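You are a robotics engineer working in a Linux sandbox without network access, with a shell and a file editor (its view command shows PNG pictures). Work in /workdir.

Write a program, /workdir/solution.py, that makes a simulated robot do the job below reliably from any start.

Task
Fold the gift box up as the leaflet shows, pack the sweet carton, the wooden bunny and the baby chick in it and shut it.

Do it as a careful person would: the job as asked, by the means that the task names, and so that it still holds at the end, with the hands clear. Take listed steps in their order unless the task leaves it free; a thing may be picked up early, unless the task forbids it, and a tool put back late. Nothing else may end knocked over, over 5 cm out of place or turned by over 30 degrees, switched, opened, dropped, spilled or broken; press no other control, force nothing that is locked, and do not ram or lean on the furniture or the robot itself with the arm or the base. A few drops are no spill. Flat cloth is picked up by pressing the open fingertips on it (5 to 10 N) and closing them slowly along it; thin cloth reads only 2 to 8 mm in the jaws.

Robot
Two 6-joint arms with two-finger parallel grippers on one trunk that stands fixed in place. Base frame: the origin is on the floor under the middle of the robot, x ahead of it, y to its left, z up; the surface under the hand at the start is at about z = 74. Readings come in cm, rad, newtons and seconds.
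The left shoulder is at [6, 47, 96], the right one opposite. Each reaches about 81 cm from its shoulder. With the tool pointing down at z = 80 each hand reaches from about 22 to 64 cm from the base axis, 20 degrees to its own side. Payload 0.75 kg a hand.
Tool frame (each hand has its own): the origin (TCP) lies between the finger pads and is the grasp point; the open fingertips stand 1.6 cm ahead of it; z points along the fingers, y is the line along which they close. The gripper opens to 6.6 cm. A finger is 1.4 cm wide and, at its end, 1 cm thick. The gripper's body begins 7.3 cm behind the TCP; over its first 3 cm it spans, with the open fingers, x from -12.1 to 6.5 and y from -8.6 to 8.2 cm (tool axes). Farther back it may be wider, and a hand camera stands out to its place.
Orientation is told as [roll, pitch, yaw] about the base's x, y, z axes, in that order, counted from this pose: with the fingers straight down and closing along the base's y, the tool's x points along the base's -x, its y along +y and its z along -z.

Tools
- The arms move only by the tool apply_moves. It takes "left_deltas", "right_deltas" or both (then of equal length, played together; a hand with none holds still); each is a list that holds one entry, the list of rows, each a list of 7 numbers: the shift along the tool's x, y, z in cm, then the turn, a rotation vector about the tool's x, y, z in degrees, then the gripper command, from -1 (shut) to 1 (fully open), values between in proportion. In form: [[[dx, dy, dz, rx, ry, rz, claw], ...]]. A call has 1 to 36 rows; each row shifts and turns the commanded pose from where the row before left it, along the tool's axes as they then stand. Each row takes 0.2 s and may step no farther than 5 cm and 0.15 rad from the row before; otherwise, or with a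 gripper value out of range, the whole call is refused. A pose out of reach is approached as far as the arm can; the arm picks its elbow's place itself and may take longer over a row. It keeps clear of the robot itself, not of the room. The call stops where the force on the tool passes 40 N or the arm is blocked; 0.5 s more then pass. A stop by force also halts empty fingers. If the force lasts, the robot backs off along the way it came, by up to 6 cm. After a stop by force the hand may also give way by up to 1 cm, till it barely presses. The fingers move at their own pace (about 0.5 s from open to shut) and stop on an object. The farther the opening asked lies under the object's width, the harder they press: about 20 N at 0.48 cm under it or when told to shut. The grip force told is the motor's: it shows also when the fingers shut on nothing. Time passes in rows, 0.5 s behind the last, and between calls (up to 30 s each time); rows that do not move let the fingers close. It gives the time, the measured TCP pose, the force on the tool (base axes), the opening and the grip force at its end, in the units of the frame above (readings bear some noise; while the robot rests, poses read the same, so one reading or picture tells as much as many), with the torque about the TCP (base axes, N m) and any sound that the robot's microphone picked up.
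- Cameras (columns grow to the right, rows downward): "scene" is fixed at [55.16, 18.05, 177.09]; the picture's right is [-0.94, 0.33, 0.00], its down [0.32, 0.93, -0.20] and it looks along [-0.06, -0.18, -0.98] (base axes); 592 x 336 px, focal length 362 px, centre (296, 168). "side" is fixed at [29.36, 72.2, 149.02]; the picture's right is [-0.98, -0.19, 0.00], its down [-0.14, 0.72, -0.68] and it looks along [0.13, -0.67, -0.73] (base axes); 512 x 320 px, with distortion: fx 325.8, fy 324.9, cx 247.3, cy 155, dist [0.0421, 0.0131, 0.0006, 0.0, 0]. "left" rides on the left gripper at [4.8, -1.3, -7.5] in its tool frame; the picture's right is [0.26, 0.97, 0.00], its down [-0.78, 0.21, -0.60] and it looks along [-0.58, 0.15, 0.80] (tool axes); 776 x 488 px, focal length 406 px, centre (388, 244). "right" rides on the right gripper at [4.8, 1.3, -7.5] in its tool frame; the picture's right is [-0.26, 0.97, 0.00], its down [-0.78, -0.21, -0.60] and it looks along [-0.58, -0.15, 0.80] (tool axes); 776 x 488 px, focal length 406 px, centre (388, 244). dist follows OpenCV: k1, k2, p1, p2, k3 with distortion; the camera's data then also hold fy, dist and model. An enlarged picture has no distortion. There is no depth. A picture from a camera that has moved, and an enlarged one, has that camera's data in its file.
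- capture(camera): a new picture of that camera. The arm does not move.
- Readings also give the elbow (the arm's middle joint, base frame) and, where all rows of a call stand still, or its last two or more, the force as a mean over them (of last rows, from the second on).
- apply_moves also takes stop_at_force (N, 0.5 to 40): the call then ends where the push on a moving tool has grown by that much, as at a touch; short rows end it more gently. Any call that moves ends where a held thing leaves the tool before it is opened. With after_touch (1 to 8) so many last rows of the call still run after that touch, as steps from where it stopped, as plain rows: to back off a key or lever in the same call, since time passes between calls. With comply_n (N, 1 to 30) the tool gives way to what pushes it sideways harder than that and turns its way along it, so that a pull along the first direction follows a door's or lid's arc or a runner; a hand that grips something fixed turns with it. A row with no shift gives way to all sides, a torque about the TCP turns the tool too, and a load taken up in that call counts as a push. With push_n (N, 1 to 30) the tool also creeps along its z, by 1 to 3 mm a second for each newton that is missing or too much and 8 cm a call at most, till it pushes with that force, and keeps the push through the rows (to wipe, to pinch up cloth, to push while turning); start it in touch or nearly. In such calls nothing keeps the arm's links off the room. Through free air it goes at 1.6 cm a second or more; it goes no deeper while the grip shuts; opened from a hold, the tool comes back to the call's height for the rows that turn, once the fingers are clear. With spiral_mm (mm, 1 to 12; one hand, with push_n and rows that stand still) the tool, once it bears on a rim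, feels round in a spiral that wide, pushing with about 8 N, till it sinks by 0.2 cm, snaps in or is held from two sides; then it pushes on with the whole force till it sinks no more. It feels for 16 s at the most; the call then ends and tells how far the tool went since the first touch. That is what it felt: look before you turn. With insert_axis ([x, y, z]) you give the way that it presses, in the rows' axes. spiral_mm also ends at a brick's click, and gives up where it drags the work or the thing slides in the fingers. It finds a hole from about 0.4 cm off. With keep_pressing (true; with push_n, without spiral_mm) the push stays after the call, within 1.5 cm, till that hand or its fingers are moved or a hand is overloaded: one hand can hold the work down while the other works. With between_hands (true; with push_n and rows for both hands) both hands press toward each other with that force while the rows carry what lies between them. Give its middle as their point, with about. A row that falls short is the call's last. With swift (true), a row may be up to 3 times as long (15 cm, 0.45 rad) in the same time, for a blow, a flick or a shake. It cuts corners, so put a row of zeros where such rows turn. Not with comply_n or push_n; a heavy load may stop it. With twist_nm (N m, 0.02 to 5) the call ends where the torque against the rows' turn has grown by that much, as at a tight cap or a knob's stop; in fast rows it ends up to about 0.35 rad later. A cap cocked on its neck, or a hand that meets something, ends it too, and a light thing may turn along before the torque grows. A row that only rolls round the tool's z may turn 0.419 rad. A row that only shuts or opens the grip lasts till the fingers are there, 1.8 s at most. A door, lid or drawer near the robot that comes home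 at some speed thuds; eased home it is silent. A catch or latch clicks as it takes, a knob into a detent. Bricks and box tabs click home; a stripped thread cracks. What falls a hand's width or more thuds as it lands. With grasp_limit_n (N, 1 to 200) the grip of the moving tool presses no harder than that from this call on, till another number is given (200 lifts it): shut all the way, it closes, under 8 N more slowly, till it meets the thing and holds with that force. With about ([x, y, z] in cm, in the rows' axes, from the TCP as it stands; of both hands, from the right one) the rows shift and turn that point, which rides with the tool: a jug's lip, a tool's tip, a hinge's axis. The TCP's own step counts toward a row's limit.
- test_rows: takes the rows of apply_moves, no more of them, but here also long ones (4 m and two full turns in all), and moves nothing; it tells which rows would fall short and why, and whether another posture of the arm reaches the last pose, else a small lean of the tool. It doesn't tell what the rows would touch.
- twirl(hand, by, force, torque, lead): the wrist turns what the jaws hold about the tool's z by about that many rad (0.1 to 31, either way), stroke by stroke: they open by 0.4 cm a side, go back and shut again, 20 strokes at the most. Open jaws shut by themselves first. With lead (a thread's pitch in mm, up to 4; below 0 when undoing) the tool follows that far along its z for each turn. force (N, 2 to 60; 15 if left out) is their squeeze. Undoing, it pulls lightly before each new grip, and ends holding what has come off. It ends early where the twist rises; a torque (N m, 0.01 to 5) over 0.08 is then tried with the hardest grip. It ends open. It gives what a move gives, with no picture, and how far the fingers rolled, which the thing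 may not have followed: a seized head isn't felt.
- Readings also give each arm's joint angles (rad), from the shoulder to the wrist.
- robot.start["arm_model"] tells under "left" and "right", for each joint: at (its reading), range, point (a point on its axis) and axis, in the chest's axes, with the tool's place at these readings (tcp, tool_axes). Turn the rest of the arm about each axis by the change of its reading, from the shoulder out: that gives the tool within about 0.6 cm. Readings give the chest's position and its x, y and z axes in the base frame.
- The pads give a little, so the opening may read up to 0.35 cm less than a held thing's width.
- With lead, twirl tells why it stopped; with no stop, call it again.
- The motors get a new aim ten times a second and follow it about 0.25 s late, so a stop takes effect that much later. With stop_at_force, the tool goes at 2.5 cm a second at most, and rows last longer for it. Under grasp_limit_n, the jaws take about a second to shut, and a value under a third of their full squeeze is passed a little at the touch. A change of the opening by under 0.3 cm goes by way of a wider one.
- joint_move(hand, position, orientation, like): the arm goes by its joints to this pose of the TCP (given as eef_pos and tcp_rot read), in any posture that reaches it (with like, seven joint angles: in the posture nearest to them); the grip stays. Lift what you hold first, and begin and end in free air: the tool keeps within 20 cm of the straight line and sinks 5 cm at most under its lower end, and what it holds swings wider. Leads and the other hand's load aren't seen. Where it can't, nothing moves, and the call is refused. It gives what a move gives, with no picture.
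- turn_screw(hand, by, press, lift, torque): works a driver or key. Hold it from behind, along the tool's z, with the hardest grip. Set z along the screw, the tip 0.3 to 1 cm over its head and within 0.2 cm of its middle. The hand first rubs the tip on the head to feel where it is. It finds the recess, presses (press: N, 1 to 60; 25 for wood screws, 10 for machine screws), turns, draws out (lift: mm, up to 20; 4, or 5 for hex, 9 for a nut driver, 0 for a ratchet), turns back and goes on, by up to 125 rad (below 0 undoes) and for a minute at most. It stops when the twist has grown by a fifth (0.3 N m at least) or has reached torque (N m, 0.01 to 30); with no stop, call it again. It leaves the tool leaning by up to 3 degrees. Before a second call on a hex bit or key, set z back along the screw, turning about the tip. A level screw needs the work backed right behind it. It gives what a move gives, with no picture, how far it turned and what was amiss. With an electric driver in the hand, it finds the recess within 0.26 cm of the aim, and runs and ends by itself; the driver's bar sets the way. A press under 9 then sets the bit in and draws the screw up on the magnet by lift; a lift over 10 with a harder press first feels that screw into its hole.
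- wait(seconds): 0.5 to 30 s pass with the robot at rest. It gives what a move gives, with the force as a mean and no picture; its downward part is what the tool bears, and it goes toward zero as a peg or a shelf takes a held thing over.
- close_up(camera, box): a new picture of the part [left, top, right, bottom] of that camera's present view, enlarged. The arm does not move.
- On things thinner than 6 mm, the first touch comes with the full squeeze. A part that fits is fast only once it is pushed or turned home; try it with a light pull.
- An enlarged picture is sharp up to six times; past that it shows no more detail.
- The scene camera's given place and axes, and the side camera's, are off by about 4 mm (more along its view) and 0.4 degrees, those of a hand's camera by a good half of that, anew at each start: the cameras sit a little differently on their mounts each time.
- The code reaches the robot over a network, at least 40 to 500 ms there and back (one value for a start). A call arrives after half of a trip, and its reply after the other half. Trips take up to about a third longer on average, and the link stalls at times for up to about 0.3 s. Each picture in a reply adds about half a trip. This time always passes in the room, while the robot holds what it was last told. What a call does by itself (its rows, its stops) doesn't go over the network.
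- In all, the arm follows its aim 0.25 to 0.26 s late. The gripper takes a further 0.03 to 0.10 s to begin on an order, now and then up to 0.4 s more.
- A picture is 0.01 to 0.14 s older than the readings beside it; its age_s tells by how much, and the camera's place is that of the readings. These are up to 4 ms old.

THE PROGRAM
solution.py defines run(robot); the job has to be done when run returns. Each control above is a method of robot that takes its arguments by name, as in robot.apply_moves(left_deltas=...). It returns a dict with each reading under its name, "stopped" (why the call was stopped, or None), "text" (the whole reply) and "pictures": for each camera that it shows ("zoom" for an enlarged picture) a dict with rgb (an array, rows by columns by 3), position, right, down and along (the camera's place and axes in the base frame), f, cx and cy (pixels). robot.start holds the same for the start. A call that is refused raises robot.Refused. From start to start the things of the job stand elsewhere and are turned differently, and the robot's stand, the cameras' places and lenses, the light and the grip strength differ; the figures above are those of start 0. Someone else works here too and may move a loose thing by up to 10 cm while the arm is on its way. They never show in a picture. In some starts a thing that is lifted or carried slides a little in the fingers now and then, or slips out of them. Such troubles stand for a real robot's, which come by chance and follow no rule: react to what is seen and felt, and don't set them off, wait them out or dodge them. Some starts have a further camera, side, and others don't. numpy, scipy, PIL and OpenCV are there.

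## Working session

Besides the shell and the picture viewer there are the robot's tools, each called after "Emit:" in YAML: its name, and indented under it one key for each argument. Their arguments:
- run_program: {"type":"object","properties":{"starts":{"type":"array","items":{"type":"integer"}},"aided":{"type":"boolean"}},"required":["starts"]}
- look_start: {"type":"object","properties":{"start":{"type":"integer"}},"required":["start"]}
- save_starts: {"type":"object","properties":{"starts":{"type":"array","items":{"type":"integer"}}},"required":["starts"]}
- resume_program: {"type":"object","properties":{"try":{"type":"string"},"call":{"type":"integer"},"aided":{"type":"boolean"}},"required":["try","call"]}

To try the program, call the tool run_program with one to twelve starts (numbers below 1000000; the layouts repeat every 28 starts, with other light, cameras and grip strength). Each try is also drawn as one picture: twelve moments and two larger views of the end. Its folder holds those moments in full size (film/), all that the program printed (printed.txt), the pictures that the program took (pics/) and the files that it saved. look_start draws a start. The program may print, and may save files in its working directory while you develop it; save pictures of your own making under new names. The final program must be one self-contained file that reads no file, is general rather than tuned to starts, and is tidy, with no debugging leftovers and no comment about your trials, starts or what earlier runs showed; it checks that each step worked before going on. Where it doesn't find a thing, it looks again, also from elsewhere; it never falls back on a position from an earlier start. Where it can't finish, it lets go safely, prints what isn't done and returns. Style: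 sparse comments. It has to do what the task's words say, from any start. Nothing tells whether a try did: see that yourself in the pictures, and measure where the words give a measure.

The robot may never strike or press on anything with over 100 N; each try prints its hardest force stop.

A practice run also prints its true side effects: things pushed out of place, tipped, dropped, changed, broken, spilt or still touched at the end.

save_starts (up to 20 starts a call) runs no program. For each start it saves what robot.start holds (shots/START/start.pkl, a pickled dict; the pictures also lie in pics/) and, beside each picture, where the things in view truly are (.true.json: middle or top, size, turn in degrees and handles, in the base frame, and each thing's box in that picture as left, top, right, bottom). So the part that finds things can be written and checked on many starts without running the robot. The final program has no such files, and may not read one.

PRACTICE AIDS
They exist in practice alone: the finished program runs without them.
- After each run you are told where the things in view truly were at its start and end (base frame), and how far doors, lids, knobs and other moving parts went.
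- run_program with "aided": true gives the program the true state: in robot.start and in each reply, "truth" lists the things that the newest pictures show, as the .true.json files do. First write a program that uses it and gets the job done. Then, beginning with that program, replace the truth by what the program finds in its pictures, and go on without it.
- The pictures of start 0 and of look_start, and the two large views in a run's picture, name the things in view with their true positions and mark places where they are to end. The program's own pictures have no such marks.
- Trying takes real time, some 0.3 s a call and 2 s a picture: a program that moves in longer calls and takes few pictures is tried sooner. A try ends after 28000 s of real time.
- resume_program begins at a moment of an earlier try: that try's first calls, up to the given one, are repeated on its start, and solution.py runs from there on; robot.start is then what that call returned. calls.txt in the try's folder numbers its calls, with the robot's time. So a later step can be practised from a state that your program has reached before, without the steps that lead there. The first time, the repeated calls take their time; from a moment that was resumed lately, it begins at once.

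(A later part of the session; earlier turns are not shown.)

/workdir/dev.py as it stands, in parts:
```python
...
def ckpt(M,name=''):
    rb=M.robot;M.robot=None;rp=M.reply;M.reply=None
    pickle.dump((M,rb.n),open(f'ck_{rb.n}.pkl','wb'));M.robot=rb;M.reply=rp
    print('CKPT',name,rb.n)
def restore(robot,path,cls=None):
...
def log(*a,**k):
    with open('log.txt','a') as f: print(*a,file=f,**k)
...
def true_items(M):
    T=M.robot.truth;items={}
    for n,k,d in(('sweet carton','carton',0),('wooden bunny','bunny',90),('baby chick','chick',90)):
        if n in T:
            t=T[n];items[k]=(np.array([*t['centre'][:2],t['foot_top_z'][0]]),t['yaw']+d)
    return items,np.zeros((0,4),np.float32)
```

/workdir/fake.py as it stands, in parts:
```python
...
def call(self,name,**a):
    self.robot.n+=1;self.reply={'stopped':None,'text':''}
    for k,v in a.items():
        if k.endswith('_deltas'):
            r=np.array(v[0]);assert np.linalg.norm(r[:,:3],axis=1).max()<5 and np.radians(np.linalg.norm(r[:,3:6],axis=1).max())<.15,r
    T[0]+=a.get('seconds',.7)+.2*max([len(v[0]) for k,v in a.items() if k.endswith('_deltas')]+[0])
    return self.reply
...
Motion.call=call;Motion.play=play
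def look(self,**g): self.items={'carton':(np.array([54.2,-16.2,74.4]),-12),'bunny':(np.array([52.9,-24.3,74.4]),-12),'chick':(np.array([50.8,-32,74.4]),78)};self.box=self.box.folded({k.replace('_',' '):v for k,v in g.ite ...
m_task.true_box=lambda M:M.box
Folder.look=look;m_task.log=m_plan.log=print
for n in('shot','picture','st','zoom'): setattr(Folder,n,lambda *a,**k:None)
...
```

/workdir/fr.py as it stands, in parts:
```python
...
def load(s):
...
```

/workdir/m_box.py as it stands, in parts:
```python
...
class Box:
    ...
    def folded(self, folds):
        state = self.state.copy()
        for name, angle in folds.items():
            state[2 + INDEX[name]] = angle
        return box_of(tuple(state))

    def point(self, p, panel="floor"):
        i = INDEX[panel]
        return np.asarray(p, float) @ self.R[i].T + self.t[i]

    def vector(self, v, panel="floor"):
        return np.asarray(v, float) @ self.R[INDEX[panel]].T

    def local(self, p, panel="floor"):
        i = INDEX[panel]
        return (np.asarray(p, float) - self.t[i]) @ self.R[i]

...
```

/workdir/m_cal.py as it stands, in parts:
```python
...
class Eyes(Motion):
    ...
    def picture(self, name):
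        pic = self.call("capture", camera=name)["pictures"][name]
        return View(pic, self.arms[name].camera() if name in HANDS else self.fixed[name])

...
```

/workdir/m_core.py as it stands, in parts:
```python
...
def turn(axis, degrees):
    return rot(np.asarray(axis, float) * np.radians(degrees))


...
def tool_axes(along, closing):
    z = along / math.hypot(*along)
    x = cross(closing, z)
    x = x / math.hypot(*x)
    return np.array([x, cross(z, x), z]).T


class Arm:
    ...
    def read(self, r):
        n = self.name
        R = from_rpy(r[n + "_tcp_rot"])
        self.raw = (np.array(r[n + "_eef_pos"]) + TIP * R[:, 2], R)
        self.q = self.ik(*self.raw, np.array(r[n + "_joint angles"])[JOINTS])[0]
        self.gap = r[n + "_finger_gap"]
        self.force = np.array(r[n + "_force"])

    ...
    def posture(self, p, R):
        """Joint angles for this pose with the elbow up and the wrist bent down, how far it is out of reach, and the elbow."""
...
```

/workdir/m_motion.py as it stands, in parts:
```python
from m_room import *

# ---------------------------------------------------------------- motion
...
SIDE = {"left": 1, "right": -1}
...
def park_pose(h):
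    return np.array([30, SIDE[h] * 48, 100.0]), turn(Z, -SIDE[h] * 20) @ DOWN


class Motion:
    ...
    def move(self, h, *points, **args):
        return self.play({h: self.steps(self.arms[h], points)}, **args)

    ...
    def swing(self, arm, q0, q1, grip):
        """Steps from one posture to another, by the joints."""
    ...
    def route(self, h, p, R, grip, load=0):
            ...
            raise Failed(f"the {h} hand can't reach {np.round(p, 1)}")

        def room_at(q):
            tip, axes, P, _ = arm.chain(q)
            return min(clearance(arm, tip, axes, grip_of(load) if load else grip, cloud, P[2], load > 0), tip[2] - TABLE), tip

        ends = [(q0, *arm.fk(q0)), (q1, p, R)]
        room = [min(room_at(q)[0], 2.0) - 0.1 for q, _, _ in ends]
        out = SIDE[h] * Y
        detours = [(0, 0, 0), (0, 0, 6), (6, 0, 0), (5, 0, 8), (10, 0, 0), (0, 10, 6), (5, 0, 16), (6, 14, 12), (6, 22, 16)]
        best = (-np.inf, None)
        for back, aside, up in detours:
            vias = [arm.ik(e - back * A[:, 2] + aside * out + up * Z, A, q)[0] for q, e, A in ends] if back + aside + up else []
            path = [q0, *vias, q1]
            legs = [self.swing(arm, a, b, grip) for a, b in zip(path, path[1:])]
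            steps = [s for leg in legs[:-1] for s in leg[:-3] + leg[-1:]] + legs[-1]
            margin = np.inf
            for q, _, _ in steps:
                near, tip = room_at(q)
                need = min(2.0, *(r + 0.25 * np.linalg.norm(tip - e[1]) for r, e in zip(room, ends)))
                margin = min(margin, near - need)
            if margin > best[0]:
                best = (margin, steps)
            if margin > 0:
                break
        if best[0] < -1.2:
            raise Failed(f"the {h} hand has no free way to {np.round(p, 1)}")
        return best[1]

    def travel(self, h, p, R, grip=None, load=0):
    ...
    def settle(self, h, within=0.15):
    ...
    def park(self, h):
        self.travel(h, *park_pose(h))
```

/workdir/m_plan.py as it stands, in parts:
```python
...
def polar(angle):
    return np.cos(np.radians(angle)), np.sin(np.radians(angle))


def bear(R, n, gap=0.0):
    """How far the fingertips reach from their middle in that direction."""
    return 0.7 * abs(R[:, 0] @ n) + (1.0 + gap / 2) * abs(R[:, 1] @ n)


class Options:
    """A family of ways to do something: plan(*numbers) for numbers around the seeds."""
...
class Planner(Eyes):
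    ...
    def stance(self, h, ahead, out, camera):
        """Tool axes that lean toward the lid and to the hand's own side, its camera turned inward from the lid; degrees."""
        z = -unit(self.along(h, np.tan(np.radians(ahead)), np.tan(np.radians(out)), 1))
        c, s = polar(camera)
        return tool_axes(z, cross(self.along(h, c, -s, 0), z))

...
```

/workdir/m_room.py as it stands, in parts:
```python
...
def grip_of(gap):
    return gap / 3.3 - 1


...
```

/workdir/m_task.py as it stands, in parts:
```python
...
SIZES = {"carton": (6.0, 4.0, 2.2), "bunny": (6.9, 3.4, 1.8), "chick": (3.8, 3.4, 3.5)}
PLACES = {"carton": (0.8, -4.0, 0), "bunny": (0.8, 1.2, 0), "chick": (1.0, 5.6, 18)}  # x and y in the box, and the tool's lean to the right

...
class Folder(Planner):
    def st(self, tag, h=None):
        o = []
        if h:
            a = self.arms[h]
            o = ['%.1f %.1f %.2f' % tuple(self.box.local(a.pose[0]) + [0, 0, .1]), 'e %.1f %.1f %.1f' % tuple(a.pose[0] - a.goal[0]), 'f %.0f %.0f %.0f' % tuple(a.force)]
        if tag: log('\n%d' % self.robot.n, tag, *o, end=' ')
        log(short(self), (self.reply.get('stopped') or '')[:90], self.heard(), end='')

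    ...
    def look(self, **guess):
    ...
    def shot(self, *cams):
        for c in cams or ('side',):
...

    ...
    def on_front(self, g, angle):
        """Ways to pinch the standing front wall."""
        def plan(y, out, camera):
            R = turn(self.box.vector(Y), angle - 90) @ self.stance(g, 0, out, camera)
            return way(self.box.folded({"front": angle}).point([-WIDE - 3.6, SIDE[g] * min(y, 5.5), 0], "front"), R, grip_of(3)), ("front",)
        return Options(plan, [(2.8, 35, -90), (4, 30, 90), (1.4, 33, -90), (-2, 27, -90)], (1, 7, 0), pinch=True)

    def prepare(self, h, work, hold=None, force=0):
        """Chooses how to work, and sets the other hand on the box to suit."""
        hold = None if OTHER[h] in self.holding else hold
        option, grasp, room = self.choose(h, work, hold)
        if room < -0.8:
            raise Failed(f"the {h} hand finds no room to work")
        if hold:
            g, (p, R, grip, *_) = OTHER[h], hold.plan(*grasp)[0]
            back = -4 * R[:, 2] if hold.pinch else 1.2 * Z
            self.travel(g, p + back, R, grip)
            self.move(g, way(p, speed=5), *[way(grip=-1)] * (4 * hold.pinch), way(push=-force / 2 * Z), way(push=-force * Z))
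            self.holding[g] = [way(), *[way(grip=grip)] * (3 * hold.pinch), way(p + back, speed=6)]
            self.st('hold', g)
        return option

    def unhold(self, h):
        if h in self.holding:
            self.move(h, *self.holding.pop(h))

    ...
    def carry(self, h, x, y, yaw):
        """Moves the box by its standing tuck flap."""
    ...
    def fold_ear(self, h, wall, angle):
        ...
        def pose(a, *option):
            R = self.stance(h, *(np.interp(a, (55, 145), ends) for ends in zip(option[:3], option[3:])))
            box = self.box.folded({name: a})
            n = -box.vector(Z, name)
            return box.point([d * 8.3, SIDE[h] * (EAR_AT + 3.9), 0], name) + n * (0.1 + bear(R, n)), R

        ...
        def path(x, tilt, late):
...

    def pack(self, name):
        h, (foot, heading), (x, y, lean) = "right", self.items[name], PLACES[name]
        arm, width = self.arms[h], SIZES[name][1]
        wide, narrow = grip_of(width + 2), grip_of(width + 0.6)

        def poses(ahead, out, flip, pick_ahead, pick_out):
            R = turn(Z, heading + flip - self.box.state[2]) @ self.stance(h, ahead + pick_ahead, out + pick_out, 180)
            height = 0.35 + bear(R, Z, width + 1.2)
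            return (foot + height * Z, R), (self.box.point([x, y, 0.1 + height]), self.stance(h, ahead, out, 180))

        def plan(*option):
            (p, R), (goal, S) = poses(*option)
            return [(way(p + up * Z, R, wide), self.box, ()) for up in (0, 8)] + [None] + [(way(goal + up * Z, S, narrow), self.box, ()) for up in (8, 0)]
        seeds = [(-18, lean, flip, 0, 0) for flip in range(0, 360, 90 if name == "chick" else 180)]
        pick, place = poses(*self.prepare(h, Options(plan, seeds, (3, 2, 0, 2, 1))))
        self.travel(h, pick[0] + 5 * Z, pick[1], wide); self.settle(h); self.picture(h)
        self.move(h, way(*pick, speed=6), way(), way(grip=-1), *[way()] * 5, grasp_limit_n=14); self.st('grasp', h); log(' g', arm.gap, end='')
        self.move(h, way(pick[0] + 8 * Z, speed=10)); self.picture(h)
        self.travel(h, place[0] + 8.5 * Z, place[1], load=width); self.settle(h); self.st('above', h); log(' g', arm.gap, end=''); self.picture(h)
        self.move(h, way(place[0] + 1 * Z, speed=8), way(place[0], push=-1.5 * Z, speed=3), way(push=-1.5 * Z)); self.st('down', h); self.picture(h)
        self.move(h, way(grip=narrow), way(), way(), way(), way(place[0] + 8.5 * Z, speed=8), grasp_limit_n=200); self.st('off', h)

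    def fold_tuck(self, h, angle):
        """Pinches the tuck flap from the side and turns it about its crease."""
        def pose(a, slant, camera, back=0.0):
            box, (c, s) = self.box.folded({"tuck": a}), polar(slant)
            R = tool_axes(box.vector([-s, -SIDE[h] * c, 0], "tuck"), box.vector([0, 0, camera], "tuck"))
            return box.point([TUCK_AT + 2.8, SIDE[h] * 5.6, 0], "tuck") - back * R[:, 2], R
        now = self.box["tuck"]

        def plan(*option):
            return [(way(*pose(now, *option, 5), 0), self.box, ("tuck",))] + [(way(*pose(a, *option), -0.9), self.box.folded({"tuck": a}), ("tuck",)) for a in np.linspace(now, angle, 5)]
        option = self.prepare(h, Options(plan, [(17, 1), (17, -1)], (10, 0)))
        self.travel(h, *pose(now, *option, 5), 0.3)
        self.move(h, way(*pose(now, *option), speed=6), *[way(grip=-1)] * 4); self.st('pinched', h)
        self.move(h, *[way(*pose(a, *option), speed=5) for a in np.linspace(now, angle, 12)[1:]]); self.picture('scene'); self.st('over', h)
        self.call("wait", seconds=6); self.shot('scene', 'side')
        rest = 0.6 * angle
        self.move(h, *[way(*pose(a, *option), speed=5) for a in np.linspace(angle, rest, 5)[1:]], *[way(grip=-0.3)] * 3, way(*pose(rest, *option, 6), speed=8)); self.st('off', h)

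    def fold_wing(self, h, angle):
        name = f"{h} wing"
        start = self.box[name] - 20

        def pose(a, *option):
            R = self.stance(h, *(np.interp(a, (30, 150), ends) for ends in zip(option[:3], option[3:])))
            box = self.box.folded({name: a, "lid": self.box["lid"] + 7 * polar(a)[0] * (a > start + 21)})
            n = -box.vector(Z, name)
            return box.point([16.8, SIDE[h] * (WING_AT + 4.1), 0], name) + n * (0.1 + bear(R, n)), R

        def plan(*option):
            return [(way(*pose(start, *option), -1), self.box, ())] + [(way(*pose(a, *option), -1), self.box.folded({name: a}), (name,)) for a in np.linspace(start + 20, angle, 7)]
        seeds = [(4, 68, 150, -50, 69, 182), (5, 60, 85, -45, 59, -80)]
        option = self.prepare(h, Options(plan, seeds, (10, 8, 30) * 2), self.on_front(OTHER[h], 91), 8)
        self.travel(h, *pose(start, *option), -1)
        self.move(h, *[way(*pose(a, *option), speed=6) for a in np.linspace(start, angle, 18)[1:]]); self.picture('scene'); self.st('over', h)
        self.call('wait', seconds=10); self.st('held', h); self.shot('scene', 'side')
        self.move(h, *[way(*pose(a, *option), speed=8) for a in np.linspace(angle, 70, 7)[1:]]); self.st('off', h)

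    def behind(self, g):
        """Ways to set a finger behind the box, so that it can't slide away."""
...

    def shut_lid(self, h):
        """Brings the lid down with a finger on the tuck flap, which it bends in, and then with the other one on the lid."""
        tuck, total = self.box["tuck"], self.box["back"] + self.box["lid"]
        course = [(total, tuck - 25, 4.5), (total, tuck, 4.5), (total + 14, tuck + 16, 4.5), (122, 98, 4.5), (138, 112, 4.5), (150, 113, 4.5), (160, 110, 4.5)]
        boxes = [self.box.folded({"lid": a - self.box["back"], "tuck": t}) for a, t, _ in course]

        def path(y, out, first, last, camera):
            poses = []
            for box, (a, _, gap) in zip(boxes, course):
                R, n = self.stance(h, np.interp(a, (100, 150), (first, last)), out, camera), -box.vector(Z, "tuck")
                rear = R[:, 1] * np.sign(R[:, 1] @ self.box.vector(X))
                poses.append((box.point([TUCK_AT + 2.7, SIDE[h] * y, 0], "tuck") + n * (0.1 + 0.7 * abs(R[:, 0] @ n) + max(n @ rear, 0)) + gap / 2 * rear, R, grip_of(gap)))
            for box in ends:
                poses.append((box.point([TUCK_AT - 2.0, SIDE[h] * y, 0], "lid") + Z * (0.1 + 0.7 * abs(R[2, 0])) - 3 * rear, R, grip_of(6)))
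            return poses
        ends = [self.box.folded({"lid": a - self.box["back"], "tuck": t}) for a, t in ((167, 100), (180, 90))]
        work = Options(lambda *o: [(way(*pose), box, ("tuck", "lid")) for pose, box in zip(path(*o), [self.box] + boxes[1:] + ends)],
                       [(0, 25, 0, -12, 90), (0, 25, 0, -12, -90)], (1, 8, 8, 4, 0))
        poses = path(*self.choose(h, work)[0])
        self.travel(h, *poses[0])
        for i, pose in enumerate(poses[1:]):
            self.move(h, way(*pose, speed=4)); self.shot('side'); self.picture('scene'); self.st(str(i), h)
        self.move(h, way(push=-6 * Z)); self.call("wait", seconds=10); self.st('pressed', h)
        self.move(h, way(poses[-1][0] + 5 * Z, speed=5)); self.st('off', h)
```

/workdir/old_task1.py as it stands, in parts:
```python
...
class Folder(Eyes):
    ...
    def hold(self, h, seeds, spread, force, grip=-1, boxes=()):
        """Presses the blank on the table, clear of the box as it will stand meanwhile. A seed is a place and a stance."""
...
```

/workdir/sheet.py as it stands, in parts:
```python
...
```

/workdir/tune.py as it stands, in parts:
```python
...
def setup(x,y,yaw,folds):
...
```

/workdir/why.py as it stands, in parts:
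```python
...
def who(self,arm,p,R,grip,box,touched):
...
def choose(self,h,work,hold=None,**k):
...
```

View /workdir/v/a.png

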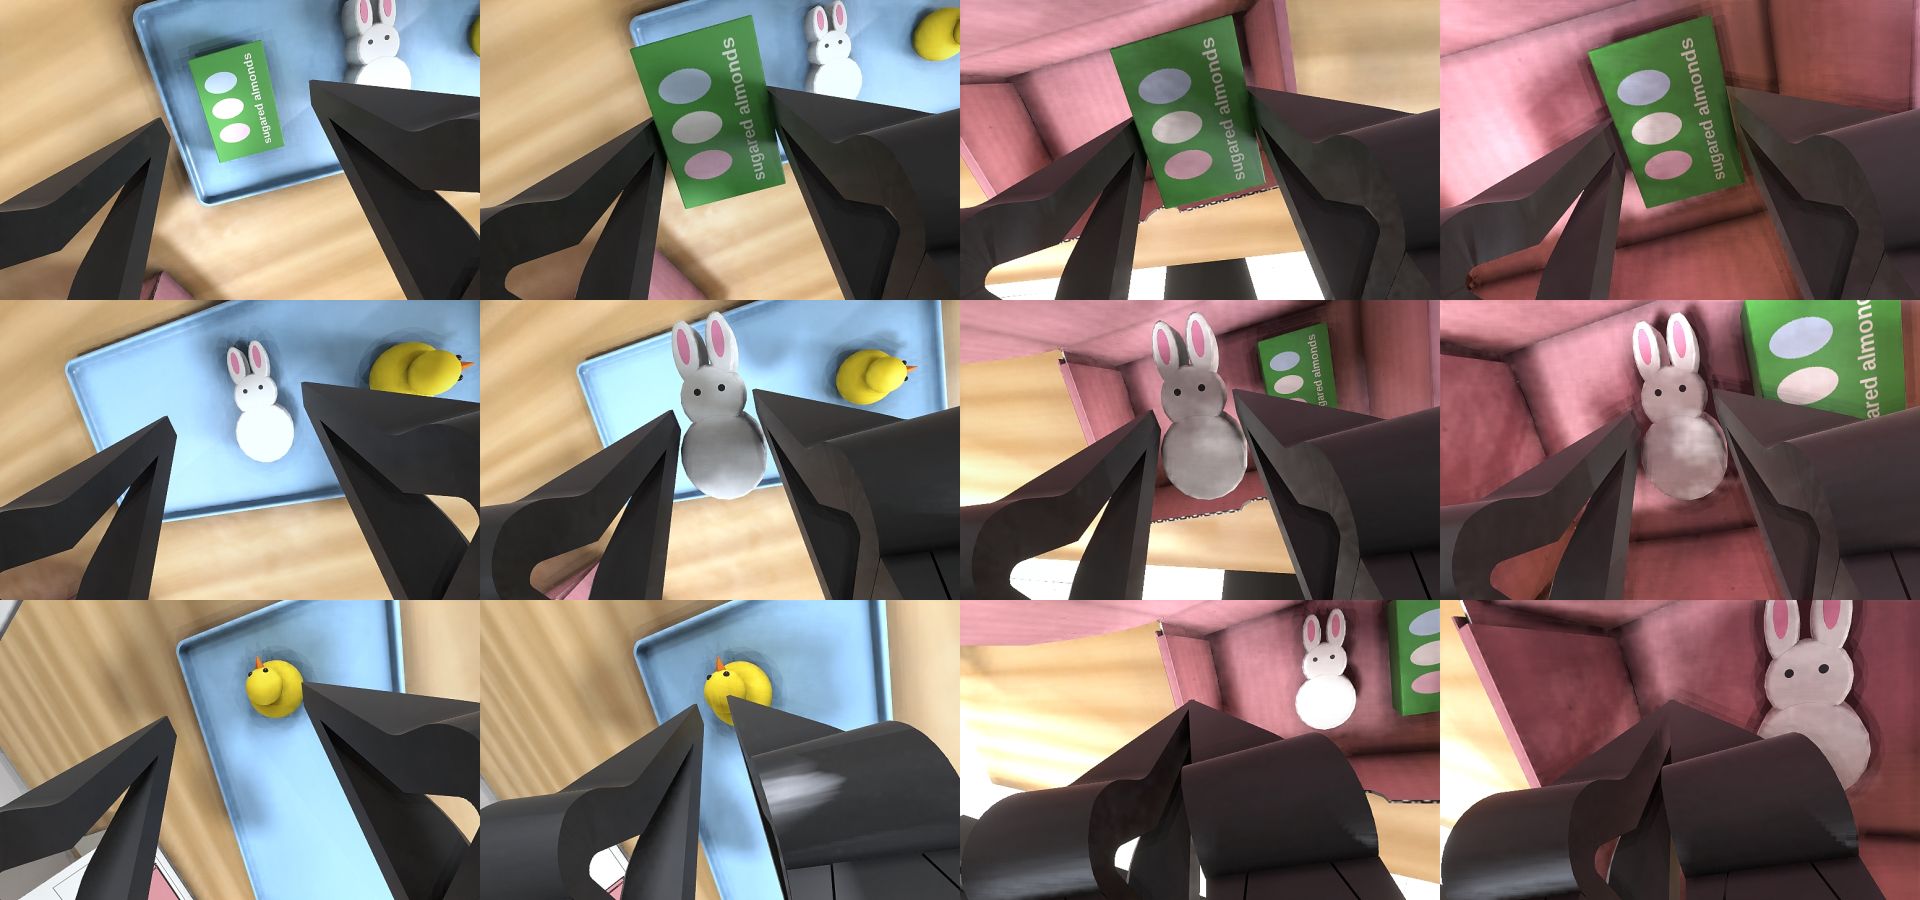

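```bash
cd /workdir && python - <<'E'
s=open('m_task.py').read()
s=s.replace('''PLACES = {"carton": (0.8, -4.0, 0), "bunny": (0.8, 1.2, 0), "chick": (1.0, 5.6, 18)}  # x and y in the box, and the tool's lean to the right''',
'''PLACES = {"carton": (0.8, -3.7, 0), "bunny": (0.8, 1.5, 0), "chick": (0.8, 4.7, 7)}  # x and y in the box, and the tool's lean to the right''')
a=s.index("    def pack(self");b=s.index("    def fold_tuck")
s=s[:a]+'''    def pack(self, name):
        h, (foot, heading, beyond), (x, y, lean) = "right", self.items[name], PLACES[name]
        arm, width = self.arms[h], SIZES[name][1]
        wide, narrow = grip_of(width + 2), grip_of(width + 0.6)
        shove = self.box.vector(-1.5 * Y) * (name == "bunny")

        def poses(ahead, out, flip, pick_ahead, pick_out):
            turned = turn(Z, heading + flip - self.box.state[2])
            R, S = turned @ self.stance(h, ahead + pick_ahead, out - lean + pick_out, 180), self.stance(h, ahead, out, 180)
            height = 0.25 + bear(R, Z, width)
            place = self.box.point([x, y, 0.1 + max(height, 0.15 + bear(S, Z, width))]) - turned.T @ beyond
            return (foot + height * Z, R), (place, S)

        def plan(*option):
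            (p, R), (goal, S) = poses(*option)
            return [(way(p + up * Z, R, wide), self.box, ()) for up in (0, 8)] + [None] + [(way(goal + up * Z, S, grip_of(width)), self.box, ("floor",)) for up in (8, 0)]
        seeds = [(-18, lean, flip, 0, 0) for flip in range(0, 360, 90 if name == "chick" else 180)]
        pick, place = poses(*self.prepare(h, Options(plan, seeds, (3, 1, 0, 2, 0.7))))
        self.travel(h, pick[0] + 5 * Z, pick[1], wide); self.settle(h); self.picture(h)
        self.move(h, way(*pick, speed=6), way(), way(grip=-1), *[way()] * 5, grasp_limit_n=14); self.st('grasp', h); log(' g', arm.gap, end='')
        self.move(h, way(pick[0] + 8 * Z, speed=10)); self.picture(h)
        self.travel(h, place[0] + 8.5 * Z, place[1], load=width); self.settle(h); self.st('above', h); log(' g', arm.gap, end=''); self.picture(h)
        self.move(h, way(place[0] + 1.5 * Z, speed=8), way(place[0] + 0.3 * Z, speed=3), way(place[0] + 0.3 * Z + shove), way(place[0] + shove), way()); self.st('down', h); self.picture(h)
        self.move(h, way(grip=narrow), way(), way(), way(), way(place[0] + shove + 8.5 * Z, speed=8), grasp_limit_n=200); self.st('off', h)

'''+s[b:]
s=s.replace("option = self.prepare(h, Options(plan, [(17, 1), (17, -1)], (10, 0)))","option = self.prepare(h, Options(plan, [(17, 1), (17, -1)], (10, 0)), self.on_front(OTHER[h], 91), 8)")
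s=s.replace("poses = path(*self.choose(h, work)[0])","poses = path(*self.prepare(h, work, self.behind(OTHER[h])))")
open('m_task.py','w').write(s)
s=open('dev.py').read()
s=s.replace("items[k]=(np.array([*t['centre'][:2],t['foot_top_z'][0]]),t['yaw']+d)","a=np.radians(t['yaw']+d);b=np.array([np.cos(a),np.sin(a),0])*1.1*(k=='bunny');items[k]=(np.array([*t['centre'][:2],t['foot_top_z'][0]])-b,t['yaw']+d,b)")
open('dev.py','w').write(s)
s=open('fake.py').read()
s=s.replace("74.4]),-12)","74.4]),-12,0*X)").replace("74.4]),78)","74.4]),78,0*X)")
open('fake.py','w').write(s)
E
cat > solution.py <<'E'
import sys; sys.path.insert(0,'/workdir')
from m_task import *
@wrap
def run(robot,H):
    M=H['M']=restore(robot,'058_start5/ck_323.pkl',Folder)
    M.look();M.st('start')
    M.carry('left',38,3,10);M.park('left');M.look();M.st('look')
    for n in SIZES:
        M.pack(n);M.look();M.st('look')
    M.park('right');M.look();log({k:(M.box.local(v[0]+v[2]),v[1]) for k,v in M.items.items()});ckpt(M)
    M.fold_tuck('left',112);M.look(tuck=66);M.st('look')
    for h in HANDS:
        M.fold_wing(h,158);M.unhold(OTHER[h]);M.park(h);M.park(OTHER[h]);M.look(**{h+'_wing':93});M.st('look')
    ckpt(M)
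    M.shut_lid('right');M.unhold('left');M.park('right');M.park('left');M.look();M.st('end')
E
python fake.py | grep -v "clr\|carton"
```

```text
   chose left [55.  5.] room 2.7 score 0.0
   chose right [-18.   -1.6   0.   -0.2   0. ] room 0.5 score -0.5
        |||0.5rinner
   chose right [-19.6   2.    0.   -0.1   0.2] room 0.6 score -0.6
        |||1.0front L1
   chose right [-23.7  10.  180.   -0.    0.1] room 0.4 score -1.4
        |||0.4linner L1
CKPT  347
   chose left [ 20.4   1.    1.8  39.2 -90. ] room 0.7 score -0.4
       H  H:1.1rtop| H:1.1rtop| H:1.1rtop| H:1.1rtop| H:1.1rtop|1.0lwing H:0.7tuck
   chose left [  4.   68.8 150.  -49.8  70.9 192.2] room 1.0 score -0.1
        1.1lwing|||||||1.0lid
   chose right [  5.  60.  85. -45.  59. -80.  -2.  27. -90.] room 1.0 score -0.0
obot,H)
         ~^^^^^^^^^
  File "/workdir/solution.py", line 13, in run
    M.fold_wing(h,158);M.unhold(OTHER[h]);M.park(h);M.park(OTHER[h]);M.look(**{h+'_wing':93});M.st('look')
    ~~~~~~~~~~~^^^^^^^
  File "/workdir/m_task.py", line 390, in fold_wing
    option = self.prepare(h, Options(plan, seeds, (10, 8, 30) * 2), self.on_front(OTHER[h], 91), 8)
  File "/workdir/m_task.py", line 69, in prepare
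    self.travel(g, p + back, R, grip)
    ~~~~~~~~~~~^^^^^^^^^^^^^^^^^^^^^^
  File "/workdir/m_motion.py", line 146, in travel
    stopped = self.play({h: self.route(h, p, R, arm.grip if grip is None else grip, load)})
                            ~~~~~~~~~~^^^^^^^^^^^^^^^^^^^^^^^^^^^^^^^^^^^^^^^^^^^^^^^^^^^
  File "/workdir/m_motion.py", line 139, in route
    raise Failed(f"the {h} hand has no free way to {np.round(p, 1)}")
m_core.Failed: the left hand has no free way to [32.9  1.9 81.3]

CKPT end 364
time [156.90000000000006]
```

```bash
cd /workdir && python - <<'E'
s=open('m_motion.py').read()
a=s.index("        out = SIDE[h] * Y\n");b=s.index("        if best[0] < -1.2:")
s=s[:a]+'''        rng = np.random.default_rng(0)
        # a detour leads from either end back along the tool, to the hand's own side, up and toward the robot
        detours = [(0, 0, 0, 0), (0, 0, 6, 0), (6, 0, 0, 0), (5, 0, 8, 0), (10, 0, 0, 0), (0, 10, 6, 0), (3, 12, 5, 4), (5, 0, 16, 0), (6, 14, 12, 0), (6, 22, 16, 0)]
        detours = [np.array([d, d]) for d in detours]
        best = (-np.inf, None, None)
        for i in range(70):
            detour = detours[i] if i < len(detours) else best[2] + rng.normal(size=(2, 4)) * [3, 6, 4, 3] * (rng.random((2, 4)) < 0.5)
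            vias = [arm.ik(e - back * A[:, 2] + [-near, SIDE[h] * aside, up], A, q)[0] for (q, e, A), (back, aside, up, near) in zip(ends, detour) if i]
            path = [q0, *vias, q1]
            legs = [self.swing(arm, a, b, grip) for a, b in zip(path, path[1:])]
            steps = [s for leg in legs[:-1] for s in leg[:-3] + leg[-1:]] + legs[-1]
            margin = np.inf
            for q, _, _ in steps:
                near, tip = room_at(q)
                need = min(2.0, *(r + 0.25 * np.linalg.norm(tip - e[1]) for r, e in zip(room, ends)))
                margin = min(margin, near - need)
                if margin < best[0]:
                    break
            if margin > best[0]:
                best = (margin, steps, detour)
            if best[0] > -0.02 * i:
                break
        if i > 9: log('   route', h, i, round(best[0], 1), best[2].round(0).tolist())
'''+s[b:]
s=s.replace("from m_room import *","from m_room import *\nfrom dev import log")
open('m_motion.py','w').write(s)
s=open('fake.py').read()
s=s.replace("m_task.log=m_plan.log=print","m_task.log=m_plan.log=m_motion.log=print")
open('fake.py','w').write(s)
E
time python fake.py | grep -v "clr\|carton"
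```

```text
   chose left [55.  5.] room 2.7 score 0.0
   chose right [-18.   -1.6   0.   -0.2   0. ] room 0.5 score -0.5
        |||0.5rinner
   chose right [-19.6   2.    0.   -0.1   0.2] room 0.6 score -0.6
        |||1.0front L1
   chose right [-23.7  10.  180.   -0.    0.1] room 0.4 score -1.4
        |||0.4linner L1
CKPT  347
   chose left [ 20.4   1.    1.8  39.2 -90. ] room 0.7 score -0.4
       H  H:1.1rtop| H:1.1rtop| H:1.1rtop| H:1.1rtop| H:1.1rtop|1.0lwing H:0.7tuck
   chose left [  4.   68.8 150.  -49.8  70.9 192.2] room 1.0 score -0.1
        1.1lwing|||||||1.0lid
   chose right [  5.  60.  85. -45.  59. -80.  -2.  27. -90.] room 1.0 score -0.0
   route left 21 -0.4 [[13.0, -15.0, -2.0, -1.0], [4.0, 1.0, 1.0, 10.0]]
   route left 47 -0.9 [[12.0, 0.0, -1.0, 0.0], [5.0, 2.0, -4.0, 6.0]]
CKPT  374
   chose right [  0.2  41.2   1.3  -8.7 -90.    2.2   3.9  41.5  59.6 113.1] room 0.9 score -0.4
       H ||||||0.9lid||
CKPT end 392
time [251.50000000000009]
real	0m12.429s
user	0m12.487s
sys	0m0.165s
```

```bash
cd /workdir && cat > /tmp/t1.py <<'E'
import sys;sys.path.insert(0,'/workdir')
from tune import *
S={**EARS,**{f'{h} {p}':90 for h in HANDS for p in('outer','top','inner')},'back':84,'front':90,'lid':4,'tuck':66,'left wing':93}
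M=setup(38,3,10,S);arm=M.arms['left']
for o in((-2,27,-90),(-2,27,90),(0,20,90)):
  p,R,g=M.on_front('left',91).plan(*o)[0][:3]
  for back in(0,4,8,12): print(o,back,why.who(M,arm,p-back*R[:,2],R,g,M.box,('front',)),arm.posture(p-back*R[:,2],R)[0].round(1))
print(arm.posture(*park_pose('left'))[0])
E
python /tmp/t1.py
```

```text
(-2, 27, -90) 0  [1.  0.6 1.7 0.5 0.5 2.3]
(-2, 27, -90) 4 -0.5tuck [0.9 0.5 1.7 0.4 0.5 2.4]
(-2, 27, -90) 8 -0.4tuck [0.9 0.4 1.8 0.4 0.6 2.4]
(-2, 27, -90) 12  [0.9 0.3 1.8 0.4 0.7 2.4]
(-2, 27, 90) 0  [ 1.   0.6  1.7  0.5  0.5 -0.8]
(-2, 27, 90) 4 -0.5tuck [ 0.9  0.5  1.7  0.4  0.5 -0.8]
(-2, 27, 90) 8 -0.4tuck [ 0.9  0.4  1.8  0.4  0.6 -0.8]
(-2, 27, 90) 12  [ 0.9  0.3  1.8  0.4  0.7 -0.7]
(0, 20, 90) 0 1.1lwing [ 1.   0.6  1.6  0.3  0.6 -0.6]
(0, 20, 90) 4 -0.6tuck [ 1.   0.5  1.7  0.3  0.7 -0.6]
(0, 20, 90) 8 0.5tuck [ 0.9  0.4  1.7  0.3  0.7 -0.6]
(0, 20, 90) 12  [ 0.9  0.3  1.7  0.2  0.8 -0.6]
[-0.04 -0.38  2.1  -0.    1.42 -0.39]
```

```bash
cd /workdir && python - <<'E'
s=open('m_task.py').read()
s=s.replace("[(2.8, 35, -90), (4, 30, 90), (1.4, 33, -90), (-2, 27, -90)], (1, 7, 0)","[(2.8, 35, -90), (4, 30, 90), (1.4, 33, -90)], (1, 7, 0)")
s=s.replace('''    def prepare(self''','''    def on_tuck(self, g, box=None):
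        """Ways to pinch the standing tuck flap."""
        box = box or self.box

        def plan(out, aside, camera):
            c, s = polar(out)
            R = tool_axes(box.vector([-c, -SIDE[g] * s, 0], "tuck"), box.vector([0, 0, -SIDE[g] * camera], "tuck"))
            return way(box.point([TUCK_AT + 2.0, SIDE[g] * aside, 0], "tuck"), R, 0), ("tuck", "lid")
        return Options(plan, [(35, 4, 1), (55, 5, 1), (55, 5, -1)], (12, 0.5, 0), pinch=True)

    def prepare(self''')
s=s.replace("back = -4 * R[:, 2] if hold.pinch","back = -5 * R[:, 2] if hold.pinch")
s=s.replace('''box = self.box.folded({name: a, "lid": self.box["lid"] + 7 * polar(a)[0] * (a > start + 21)})''','''box = self.box.folded({name: a})''')
s=s.replace("(10, 8, 30) * 2), self.on_front(OTHER[h], 91), 8)","(10, 8, 30) * 2), self.on_tuck(OTHER[h]), 2)")
a=s.index("    def fold_tuck");b=s.index("    def fold_wing")
s=s[:a]+'''    def fold_tuck(self, h, angle):
        """Pinches the tuck flap from the side and turns it about its crease."""
        now = self.box["tuck"]

        def bent(a):
            return self.box.folded({"tuck": a, "lid": self.box["lid"] + min((a - now) / 2, 9)})

        def pose(box, slant, camera, back=0.0):
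            c, s = polar(slant)
            R = tool_axes(box.vector([-s, -SIDE[h] * c, 0], "tuck"), box.vector([0, 0, camera], "tuck"))
            return box.point([TUCK_AT + 2.8, SIDE[h] * 5.8, 0], "tuck") - back * R[:, 2], R
        left = self.box.folded({"tuck": 0.6 * angle})

        def plan(*option):
            boxes = [bent(a) for a in np.linspace(now, angle, 5)]
            return [(way(*pose(self.box, *option, 5), 0), self.box, ("tuck",))] + [(way(*pose(box, *option), -0.9), box, ("tuck", f"{h} wing")) for box in boxes]
        option = self.prepare(h, Options(plan, [(17, 1), (17, -1)], (10, 0)), self.behind(OTHER[h]))
        self.travel(h, *pose(self.box, *option, 5), 0.3)
        self.move(h, way(*pose(self.box, *option), speed=6), *[way(grip=-1)] * 4); self.st('pinched', h)
        self.move(h, *[way(*pose(bent(a), *option), speed=5) for a in np.linspace(now, angle, 12)[1:]]); self.picture('scene'); self.st('over', h)
        self.call("wait", seconds=6); self.shot('scene', 'side')
        self.move(h, way(*pose(bent(0.8 * angle), *option), speed=5), way(*pose(left, *option)), *[way(grip=-0.4)] * 3, way(*pose(left, *option, 6), speed=8)); self.st('off', h)

'''+s[b:]
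open('m_task.py','w').write(s)
E
cat > solution.py <<'E'
import sys; sys.path.insert(0,'/workdir')
from m_task import *
@wrap
def run(robot,H):
    M=H['M']=restore(robot,'058_start5/ck_323.pkl',Folder)
    M.look();M.st('start')
    M.carry('left',38,3,10);M.park('left');M.look();M.st('look')
    for n in SIZES:
        M.pack(n);M.look();M.st('look')
    M.park('right');M.look();log({k:(M.box.local(v[0]+v[2]),v[1]) for k,v in M.items.items()});ckpt(M)
    for h in HANDS:
        M.fold_wing(h,158);M.unhold(OTHER[h]);M.park(h);M.park(OTHER[h]);M.look(**{h+'_wing':93});M.st('look')
    ckpt(M)
    M.fold_tuck('right',95);M.look(tuck=56);M.st('look');ckpt(M)
    M.shut_lid('right');M.unhold('left');M.park('right');M.park('left');M.look();M.st('end')
E
python fake.py | grep -v "clr\|carton"
```

```text
   chose left [55.  5.] room 2.7 score 0.0
   chose right [-18.   -1.6   0.   -0.2   0. ] room 0.5 score -0.5
        |||0.5rinner
   chose right [-19.6   2.    0.   -0.1   0.2] room 0.6 score -0.6
        |||1.0front L1
   chose right [-23.7  10.  180.   -0.    0.1] room 0.4 score -1.4
        |||0.4linner L1
CKPT  347
   chose left [  4.   67.2 150.  -38.1  69.  184.6  67.9   5.   -1. ] room 1.1 score -0.1
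   chose right [  5.  60.  85. -45.  59. -80.  55.   5.  -1.] room 1.1 score -0.0
CKPT  369
   chose right [ 18.5  -1.    2.8   3.9  43.7  59.5 116. ] room 0.9 score -0.2
       H L1  H:1.0lwing| H:1.0lwing||||
CKPT  377
   chose right [ -0.2  34.7  -4.7  -9.7 -90. ] room 1.4 score -0.1
CKPT end 392
time [249.29999999999998]
```

Emit:
resume_program:
  try: "058_start5"
  call: 323
  aided: true

```text
start 5: the program ran to its end; ended at 887 s after 165 calls; force stops 0; side effects: none; picture: runs/060_start5/film.png
truly, at the start (base frame, cm): gift box middle [34.9, 8.1, 74.1], turned -87.0 degrees; sweet carton middle [54.2, -16.2, 75.5], turned -12.0 degrees; gift box inside top [35.3, 8.1, 74.2], turned -87.0 degrees; wooden bunny middle [52.9, -24.3, 75.3], turned -102.0 degrees; baby chick middle [50.8, -32.0, 76.1], turned -12.0 degrees; gift box right inner wall middle [35.8, -10.4, 74.1], turned to 0.0 degrees (shut 90.0, open 0.0); gift box right wall top middle [35.6, -7.2, 74.1], turned to 0.0 degrees (shut 90.0, open 0.0); gift box right outer wall middle [35.5, -4.0, 74.1], turned to -0.0 degrees (shut 90.0, open 0.0); gift tray middle [52.5, -24.0, 74.5], turned -12.0 degrees; gift box right back ear middle [43.6, -2.7, 74.1], turned to 0.0 degrees (shut 90.0, open 0.0); gift box right front ear middle [27.2, -3.5, 74.1], turned to -0.0 degrees (shut 90.0, open 0.0); gift box front wall middle [26.6, 7.7, 74.1], turned to 0.0 degrees (shut 90.0, open 0.0); gift box right lid wing middle [52.1, -1.6, 74.1], turned to 0.0 degrees (shut 90.0, open 0.0); gift box left front ear middle [26.2, 18.9, 74.1], turned to -0.0 degrees (shut 90.0, open 0.0); gift box left outer wall middle [34.3, 20.2, 74.1], turned to -0.0 degrees (shut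 90.0, open 0.0); gift box back wall middle [43.2, 8.5, 74.1], turned to -0.0 degrees (shut 90.0, open 0.0)
truly, at the end (base frame, cm): gift box middle [35.6, 2.8, 74.1], turned -78.0 degrees; gift box inside top [36.0, 2.9, 74.2], turned -78.0 degrees; blue t-shirt middle [36.0, -68.8, 76.3]; checked napkin middle [56.5, -65.1, 75.5]; gift tray middle [52.5, -24.2, 74.5], turned -12.0 degrees; gift box left wall top middle [33.7, 11.4, 80.1], turned to 88.9 degrees (shut 90.0, open 0.0); gift box left outer wall middle [33.7, 11.7, 77.1], turned to 89.5 degrees (shut 90.0, open 0.0); gift box left back ear middle [36.9, 12.1, 77.1], turned to 89.4 degrees (shut 90.0, open 0.0); gift box left lid wing middle [34.3, 10.9, 77.9], turned to 89.7 degrees (shut 90.0, open 0.0); gift box left inner wall middle [33.8, 11.2, 77.2], turned to 90.4 degrees (shut 90.0, open 0.0)
truly, parts that move: gift box right inner wall turns from 90 (shut) to 0 (open) degrees: 0 at the start, 0 to 91.5 on the way, 91.5 at the end; gift box right wall top turns from 90 (shut) to 0 (open) degrees: 0 at the start, 0 to 88.2 on the way, 87.8 at the end; gift box right outer wall turns from 90 (shut) to 0 (open) degrees: -0 at the start, -0 to 89.5 on the way, 89.5 at the end; gift box right back ear turns from 90 (shut) to 0 (open) degrees: 0 at the start, 0 to 89.5 on the way, 89.5 at the end; gift box right front ear turns from 90 (shut) to 0 (open) degrees: -0 at the start, -0 to -0 on the way, -0 at the end; gift box front wall turns from 90 (shut) to 0 (open) degrees: 0 at the start, 0 to 90.2 on the way, 90 at the end; gift box right lid wing turns from 90 (shut) to 0 (open) degrees: 0 at the start, 0 to 165.4 on the way, 98.9 at the end; gift box left front ear turns from 90 (shut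) to 0 (open) degrees: -0 at the start, -0 to 89.5 on the way, 89.5 at the end
CKPT  398
CKPT  436
CKPT  452
CKPT end 488
```

```bash
cd /workdir && ./lg 260
```

```text
/workdir/runs/060_start5

328 start LBE89 LO90 LT90 LI91 box(42.0 8.9 74.1 -8 t0)     chose left [55.  5.] room 2.7 score 0.0

330 pinched 6.3 4.8 17.53 e -0.0 -0.2 -0.0 f -4 2 1 Fr90 Ba84 Li4 RT88 RI91  
331 carried 1.2 0.3 20.41 e -0.2 0.0 -0.1 f 4 -1 -2 box(38.1 3.3 77.0 10 t1)  
332 off -0.4 5.8 21.45 e -0.0 0.0 -0.1 f 4 -2 -2 box(38.1 3.4 74.1 10 t0)  
338 look      chose right [-18.   -1.6   0.   -0.2   0. ] room 0.5 score -0.5

344 grasp 12.2 -22.3 0.71 e -0.2 -0.2 -0.2 f 0 -1 2 RBE90 RO90   g 3.96
348 above 0.8 -3.8 9.26 e 0.0 -0.1 0.0 f -2 -4 -0    g 3.96
350 down 0.8 -3.8 0.71 e 0.0 -0.1 -0.0 f -2 -4 5   
352 off 0.8 -3.6 9.32 e 0.0 0.1 0.1 f 0 -0 -2 LFE90  
357 look      chose right [-14.5   2.1   0.   -0.6   0.4] room 0.5 score -1.0

361 grasp 8.0 -29.8 0.67 e -0.3 -0.2 -0.3 f 0 0 4    g 3.31
367 above -0.2 1.5 9.35 e 0.1 0.0 0.1 f 4 7 -3    g 3.31
369 down -0.3 0.1 0.78 e 0.0 0.1 0.0 f -0 1 1   
371 off -0.2 -0.0 9.43 e 0.1 0.0 0.2 f 0 1 -2 box(38.1 2.6 74.1 11 t0)  
376 look      chose right [-23.1   9.7 180.    0.2  -0. ] room 0.3 score -1.2

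379 grasp 5.5 -36.5 0.79 e -0.3 -0.1 -0.3 f -1 -1 1    g 3.27
383 above 0.9 4.7 9.60 e 0.1 0.1 0.0 f -2 -3 1    g 3.27
385 down 0.6 4.8 1.07 e -0.2 0.1 0.0 f -4 -6 3   
387 off 0.9 4.9 9.67 e 0.0 0.2 0.1 f -0 1 -3 box(37.9 3.3 74.1 9 t0)  
392 look   {'carton': (array([ 1.54, -5.61,  0.1 ]), 15.0), 'bunny': (array([ 1.32, -0.61,  0.1 ]), 14.0), 'chick': (array([ 1.93,  5.16, -1.4 ]), -75.0)}
   chose left [  4.   67.2 150.  -38.1  69.  184.6  67.9   5.   -1. ] room 1.1 score -0.1

401 hold 6.3 -4.9 18.66 e 0.1 0.1 0.1 f -4 -3 4   
406 over 3.9 4.9 11.55 e 0.0 0.1 -0.0 f -2 4 1 LW150  
407 held 3.9 4.7 11.59 e 0.1 -0.0 0.0 f -1 1 2   
410 off 2.5 10.4 11.59 e 0.0 0.0 0.0 f -1 0 -1 LW90  
418 look      chose right [  5.  60.  85. -45.  59. -80.  55.   5.  -1.] room 1.1 score -0.0

420 hold 6.3 4.9 18.57 e 0.0 -0.1 0.0 f -1 1 2   
424 over 3.9 -4.9 11.46 e 0.3 -0.1 -0.1 f -2 -4 1 RW165 box(37.9 3.4 74.1 7 t0)  
425 held 4.0 -4.8 11.58 e 0.3 0.1 -0.0 f -2 -3 0   
428 off 2.7 -10.5 11.64 e 0.2 0.0 0.0 f -3 -1 2   
436 look      chose right [ 20.2  -1.    2.7   4.1  41.9  57.5 116.5] room 0.8 score -0.3

439 hold 6.9 2.6 4.16 e 0.0 -0.1 0.1 f -4 2 1 RW99  
441 pinched 6.3 -5.8 19.49 e 0.2 0.0 0.1 f -2 -2 -0 Tu2  
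443 over 1.7 -5.7 15.98 e -0.0 0.1 0.2 f -3 -1 2 Li12 Tu96  
447 off 2.1 -11.5 19.35 e 0.1 -0.1 0.1 f 4 2 -2 Li3 Tu56  
452 look      chose right [ -0.2  34.7  -4.7  -9.7 -90. ] room 1.4 score -0.1

456 0 7.2 0.2 19.33 e 0.1 0.0 0.2 f 6 5 -0   
459 1 3.9 -0.0 17.82 e 0.4 -0.1 0.3 f 5 5 0 Li17 Tu66  
462 2 0.4 0.3 14.36 e 0.1 0.1 0.5 f 3 4 2 Li39 Tu92 box(37.8 3.7 74.1 6 t0)  
465 3 -0.9 0.4 11.45 e -0.1 0.3 0.5 f 0 0 4 Li48 Tu108  
468 4 -1.4 0.4 9.53 e -0.0 0.3 0.5 f -0 1 4 Li63 Tu111  
471 5 -1.8 0.5 7.92 e 0.0 0.3 0.6 f -0 0 5 Li80 Tu113  
474 6 -4.9 0.1 8.04 e 0.4 -0.0 0.1 f 3 3 -2 Tu95 box(36.1 3.3 74.1 12 t0)  
477 7 -4.6 0.5 7.70 e 0.8 0.4 1.6 f -1 -4 13   
479 pressed -5.3 0.0 5.92 e 0.2 -0.1 -0.1 f 1 1 6 Li97 box(35.8 2.9 74.1 12 t0)  
480 off -5.2 0.1 11.27 e 0.3 -0.1 0.2 f -0 0 -2 Li94  
488 end   
14:57:30
```

```bash
cd /workdir; python - <<'E'
import pickle,glob,cv2,numpy as np
L=pickle.load(open('runs/060_start5/calls.pkl','rb'))
for n,k,a,r in L:
    for t in r.get('truth') or []:
        if t['name']=='baby chick' and n>378 and n<400: print(n,t['centre'],t['tilt'],t['yaw'],end='; ')
f=sorted(glob.glob('runs/060_start5/pics/*.png'),key=lambda x:int(x.split('/')[-1].split('_')[0]))
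print([x.split('/')[-1][:-4] for x in f])
E
```

```text
379 [50.5, -32.1, 76.2] 0 -12.0; 380 [50.6, -31.9, 84.5] 0 -12.0; 381 [50.5, -31.9, 84.5] 0 -12.0; 382 [38.2, 7.5, 84.8] 7 101.0; 383 [38.1, 7.6, 84.7] 7 101.0; 384 [38.1, 7.6, 84.7] 7 101.0; 385 [37.9, 7.5, 76.2] 7 102.0; 386 [37.9, 7.5, 76.2] 7 102.0; 387 [39.0, 8.7, 75.6] 105 -165.0; 388 [39.0, 8.7, 75.6] 105 -165.0; 389 [39.0, 8.7, 75.6] 105 -165.0; 390 [39.0, 8.7, 75.6] 105 -165.0; 391 [39.0, 8.7, 75.6] 105 -165.0; 392 [39.0, 8.7, 75.6] 105 -165.0; 393 [39.0, 8.7, 75.6] 105 -165.0; 394 [39.0, 8.7, 75.6] 105 -165.0; 395 [39.0, 8.7, 75.6] 105 -165.0; 396 [39.0, 8.7, 75.6] 105 -165.0; 397 [39.0, 8.7, 75.6] 105 -165.0; 398 [39.0, 8.7, 75.6] 105 -165.0; 399 [39.0, 8.7, 75.6] 105 -165.0; ['374_zoom', '375_scene', '376_zoom', '377_zoom', '378_zoom', '379_zoom', '385_scene', '386_zoom', '387_zoom', '388_zoom', '389_zoom', '394_right', '397_right', '400_right', '402_right', '404_scene', '405_zoom', '406_zoom', '407_zoom', '408_zoom', '411_right', '414_right', '419_right', '421_right', '423_scene', '424_zoom', '425_zoom', '426_zoom', '427_zoom', '429_right', '432_right', '435_right', '437_right', '439_scene', '440_zoom', '441_zoom', '442_zoom', '443_zoom', '445_scene', '446_zoom', '447_zoom', '448_zoom', '449_zoom', '457_scene', '459_zoom', '460_zoom', '465_scene', '466_zoom', '467_zoom', '468_zoom', '469_zoom', '475_scene', '477_zoom', '478_zoom', '483_scene', '484_zoom', '485_zoom', '486_zoom', '487_zoom', '494_scene', '496_zoom', '497_zoom', '499_scene', '500_zoom', '501_zoom', '502_zoom', '503_zoom', '506_zoom', '507_scene', '509_zoom', '510_scene', '512_zoom', '513_scene', '515_zoom', '516_scene', '518_zoom', '519_scene', '521_zoom', '522_scene', '524_zoom', '525_scene', '527_zoom', '528_scene', '535_scene', '536_zoom',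 '537_zoom', '538_zoom', '539_zoom']
```

```bash
cd /workdir && python sheet.py 060 435_,437_,448_,449_,512_,515_,518_,521_,524_,527_,536_,537_ 0 12 4 480
```

```text
['435_right', '437_right', '448_zoom', '449_zoom', '512_zoom', '515_zoom', '518_zoom', '521_zoom', '524_zoom', '527_zoom', '536_zoom', '537_zoom'] 12
```

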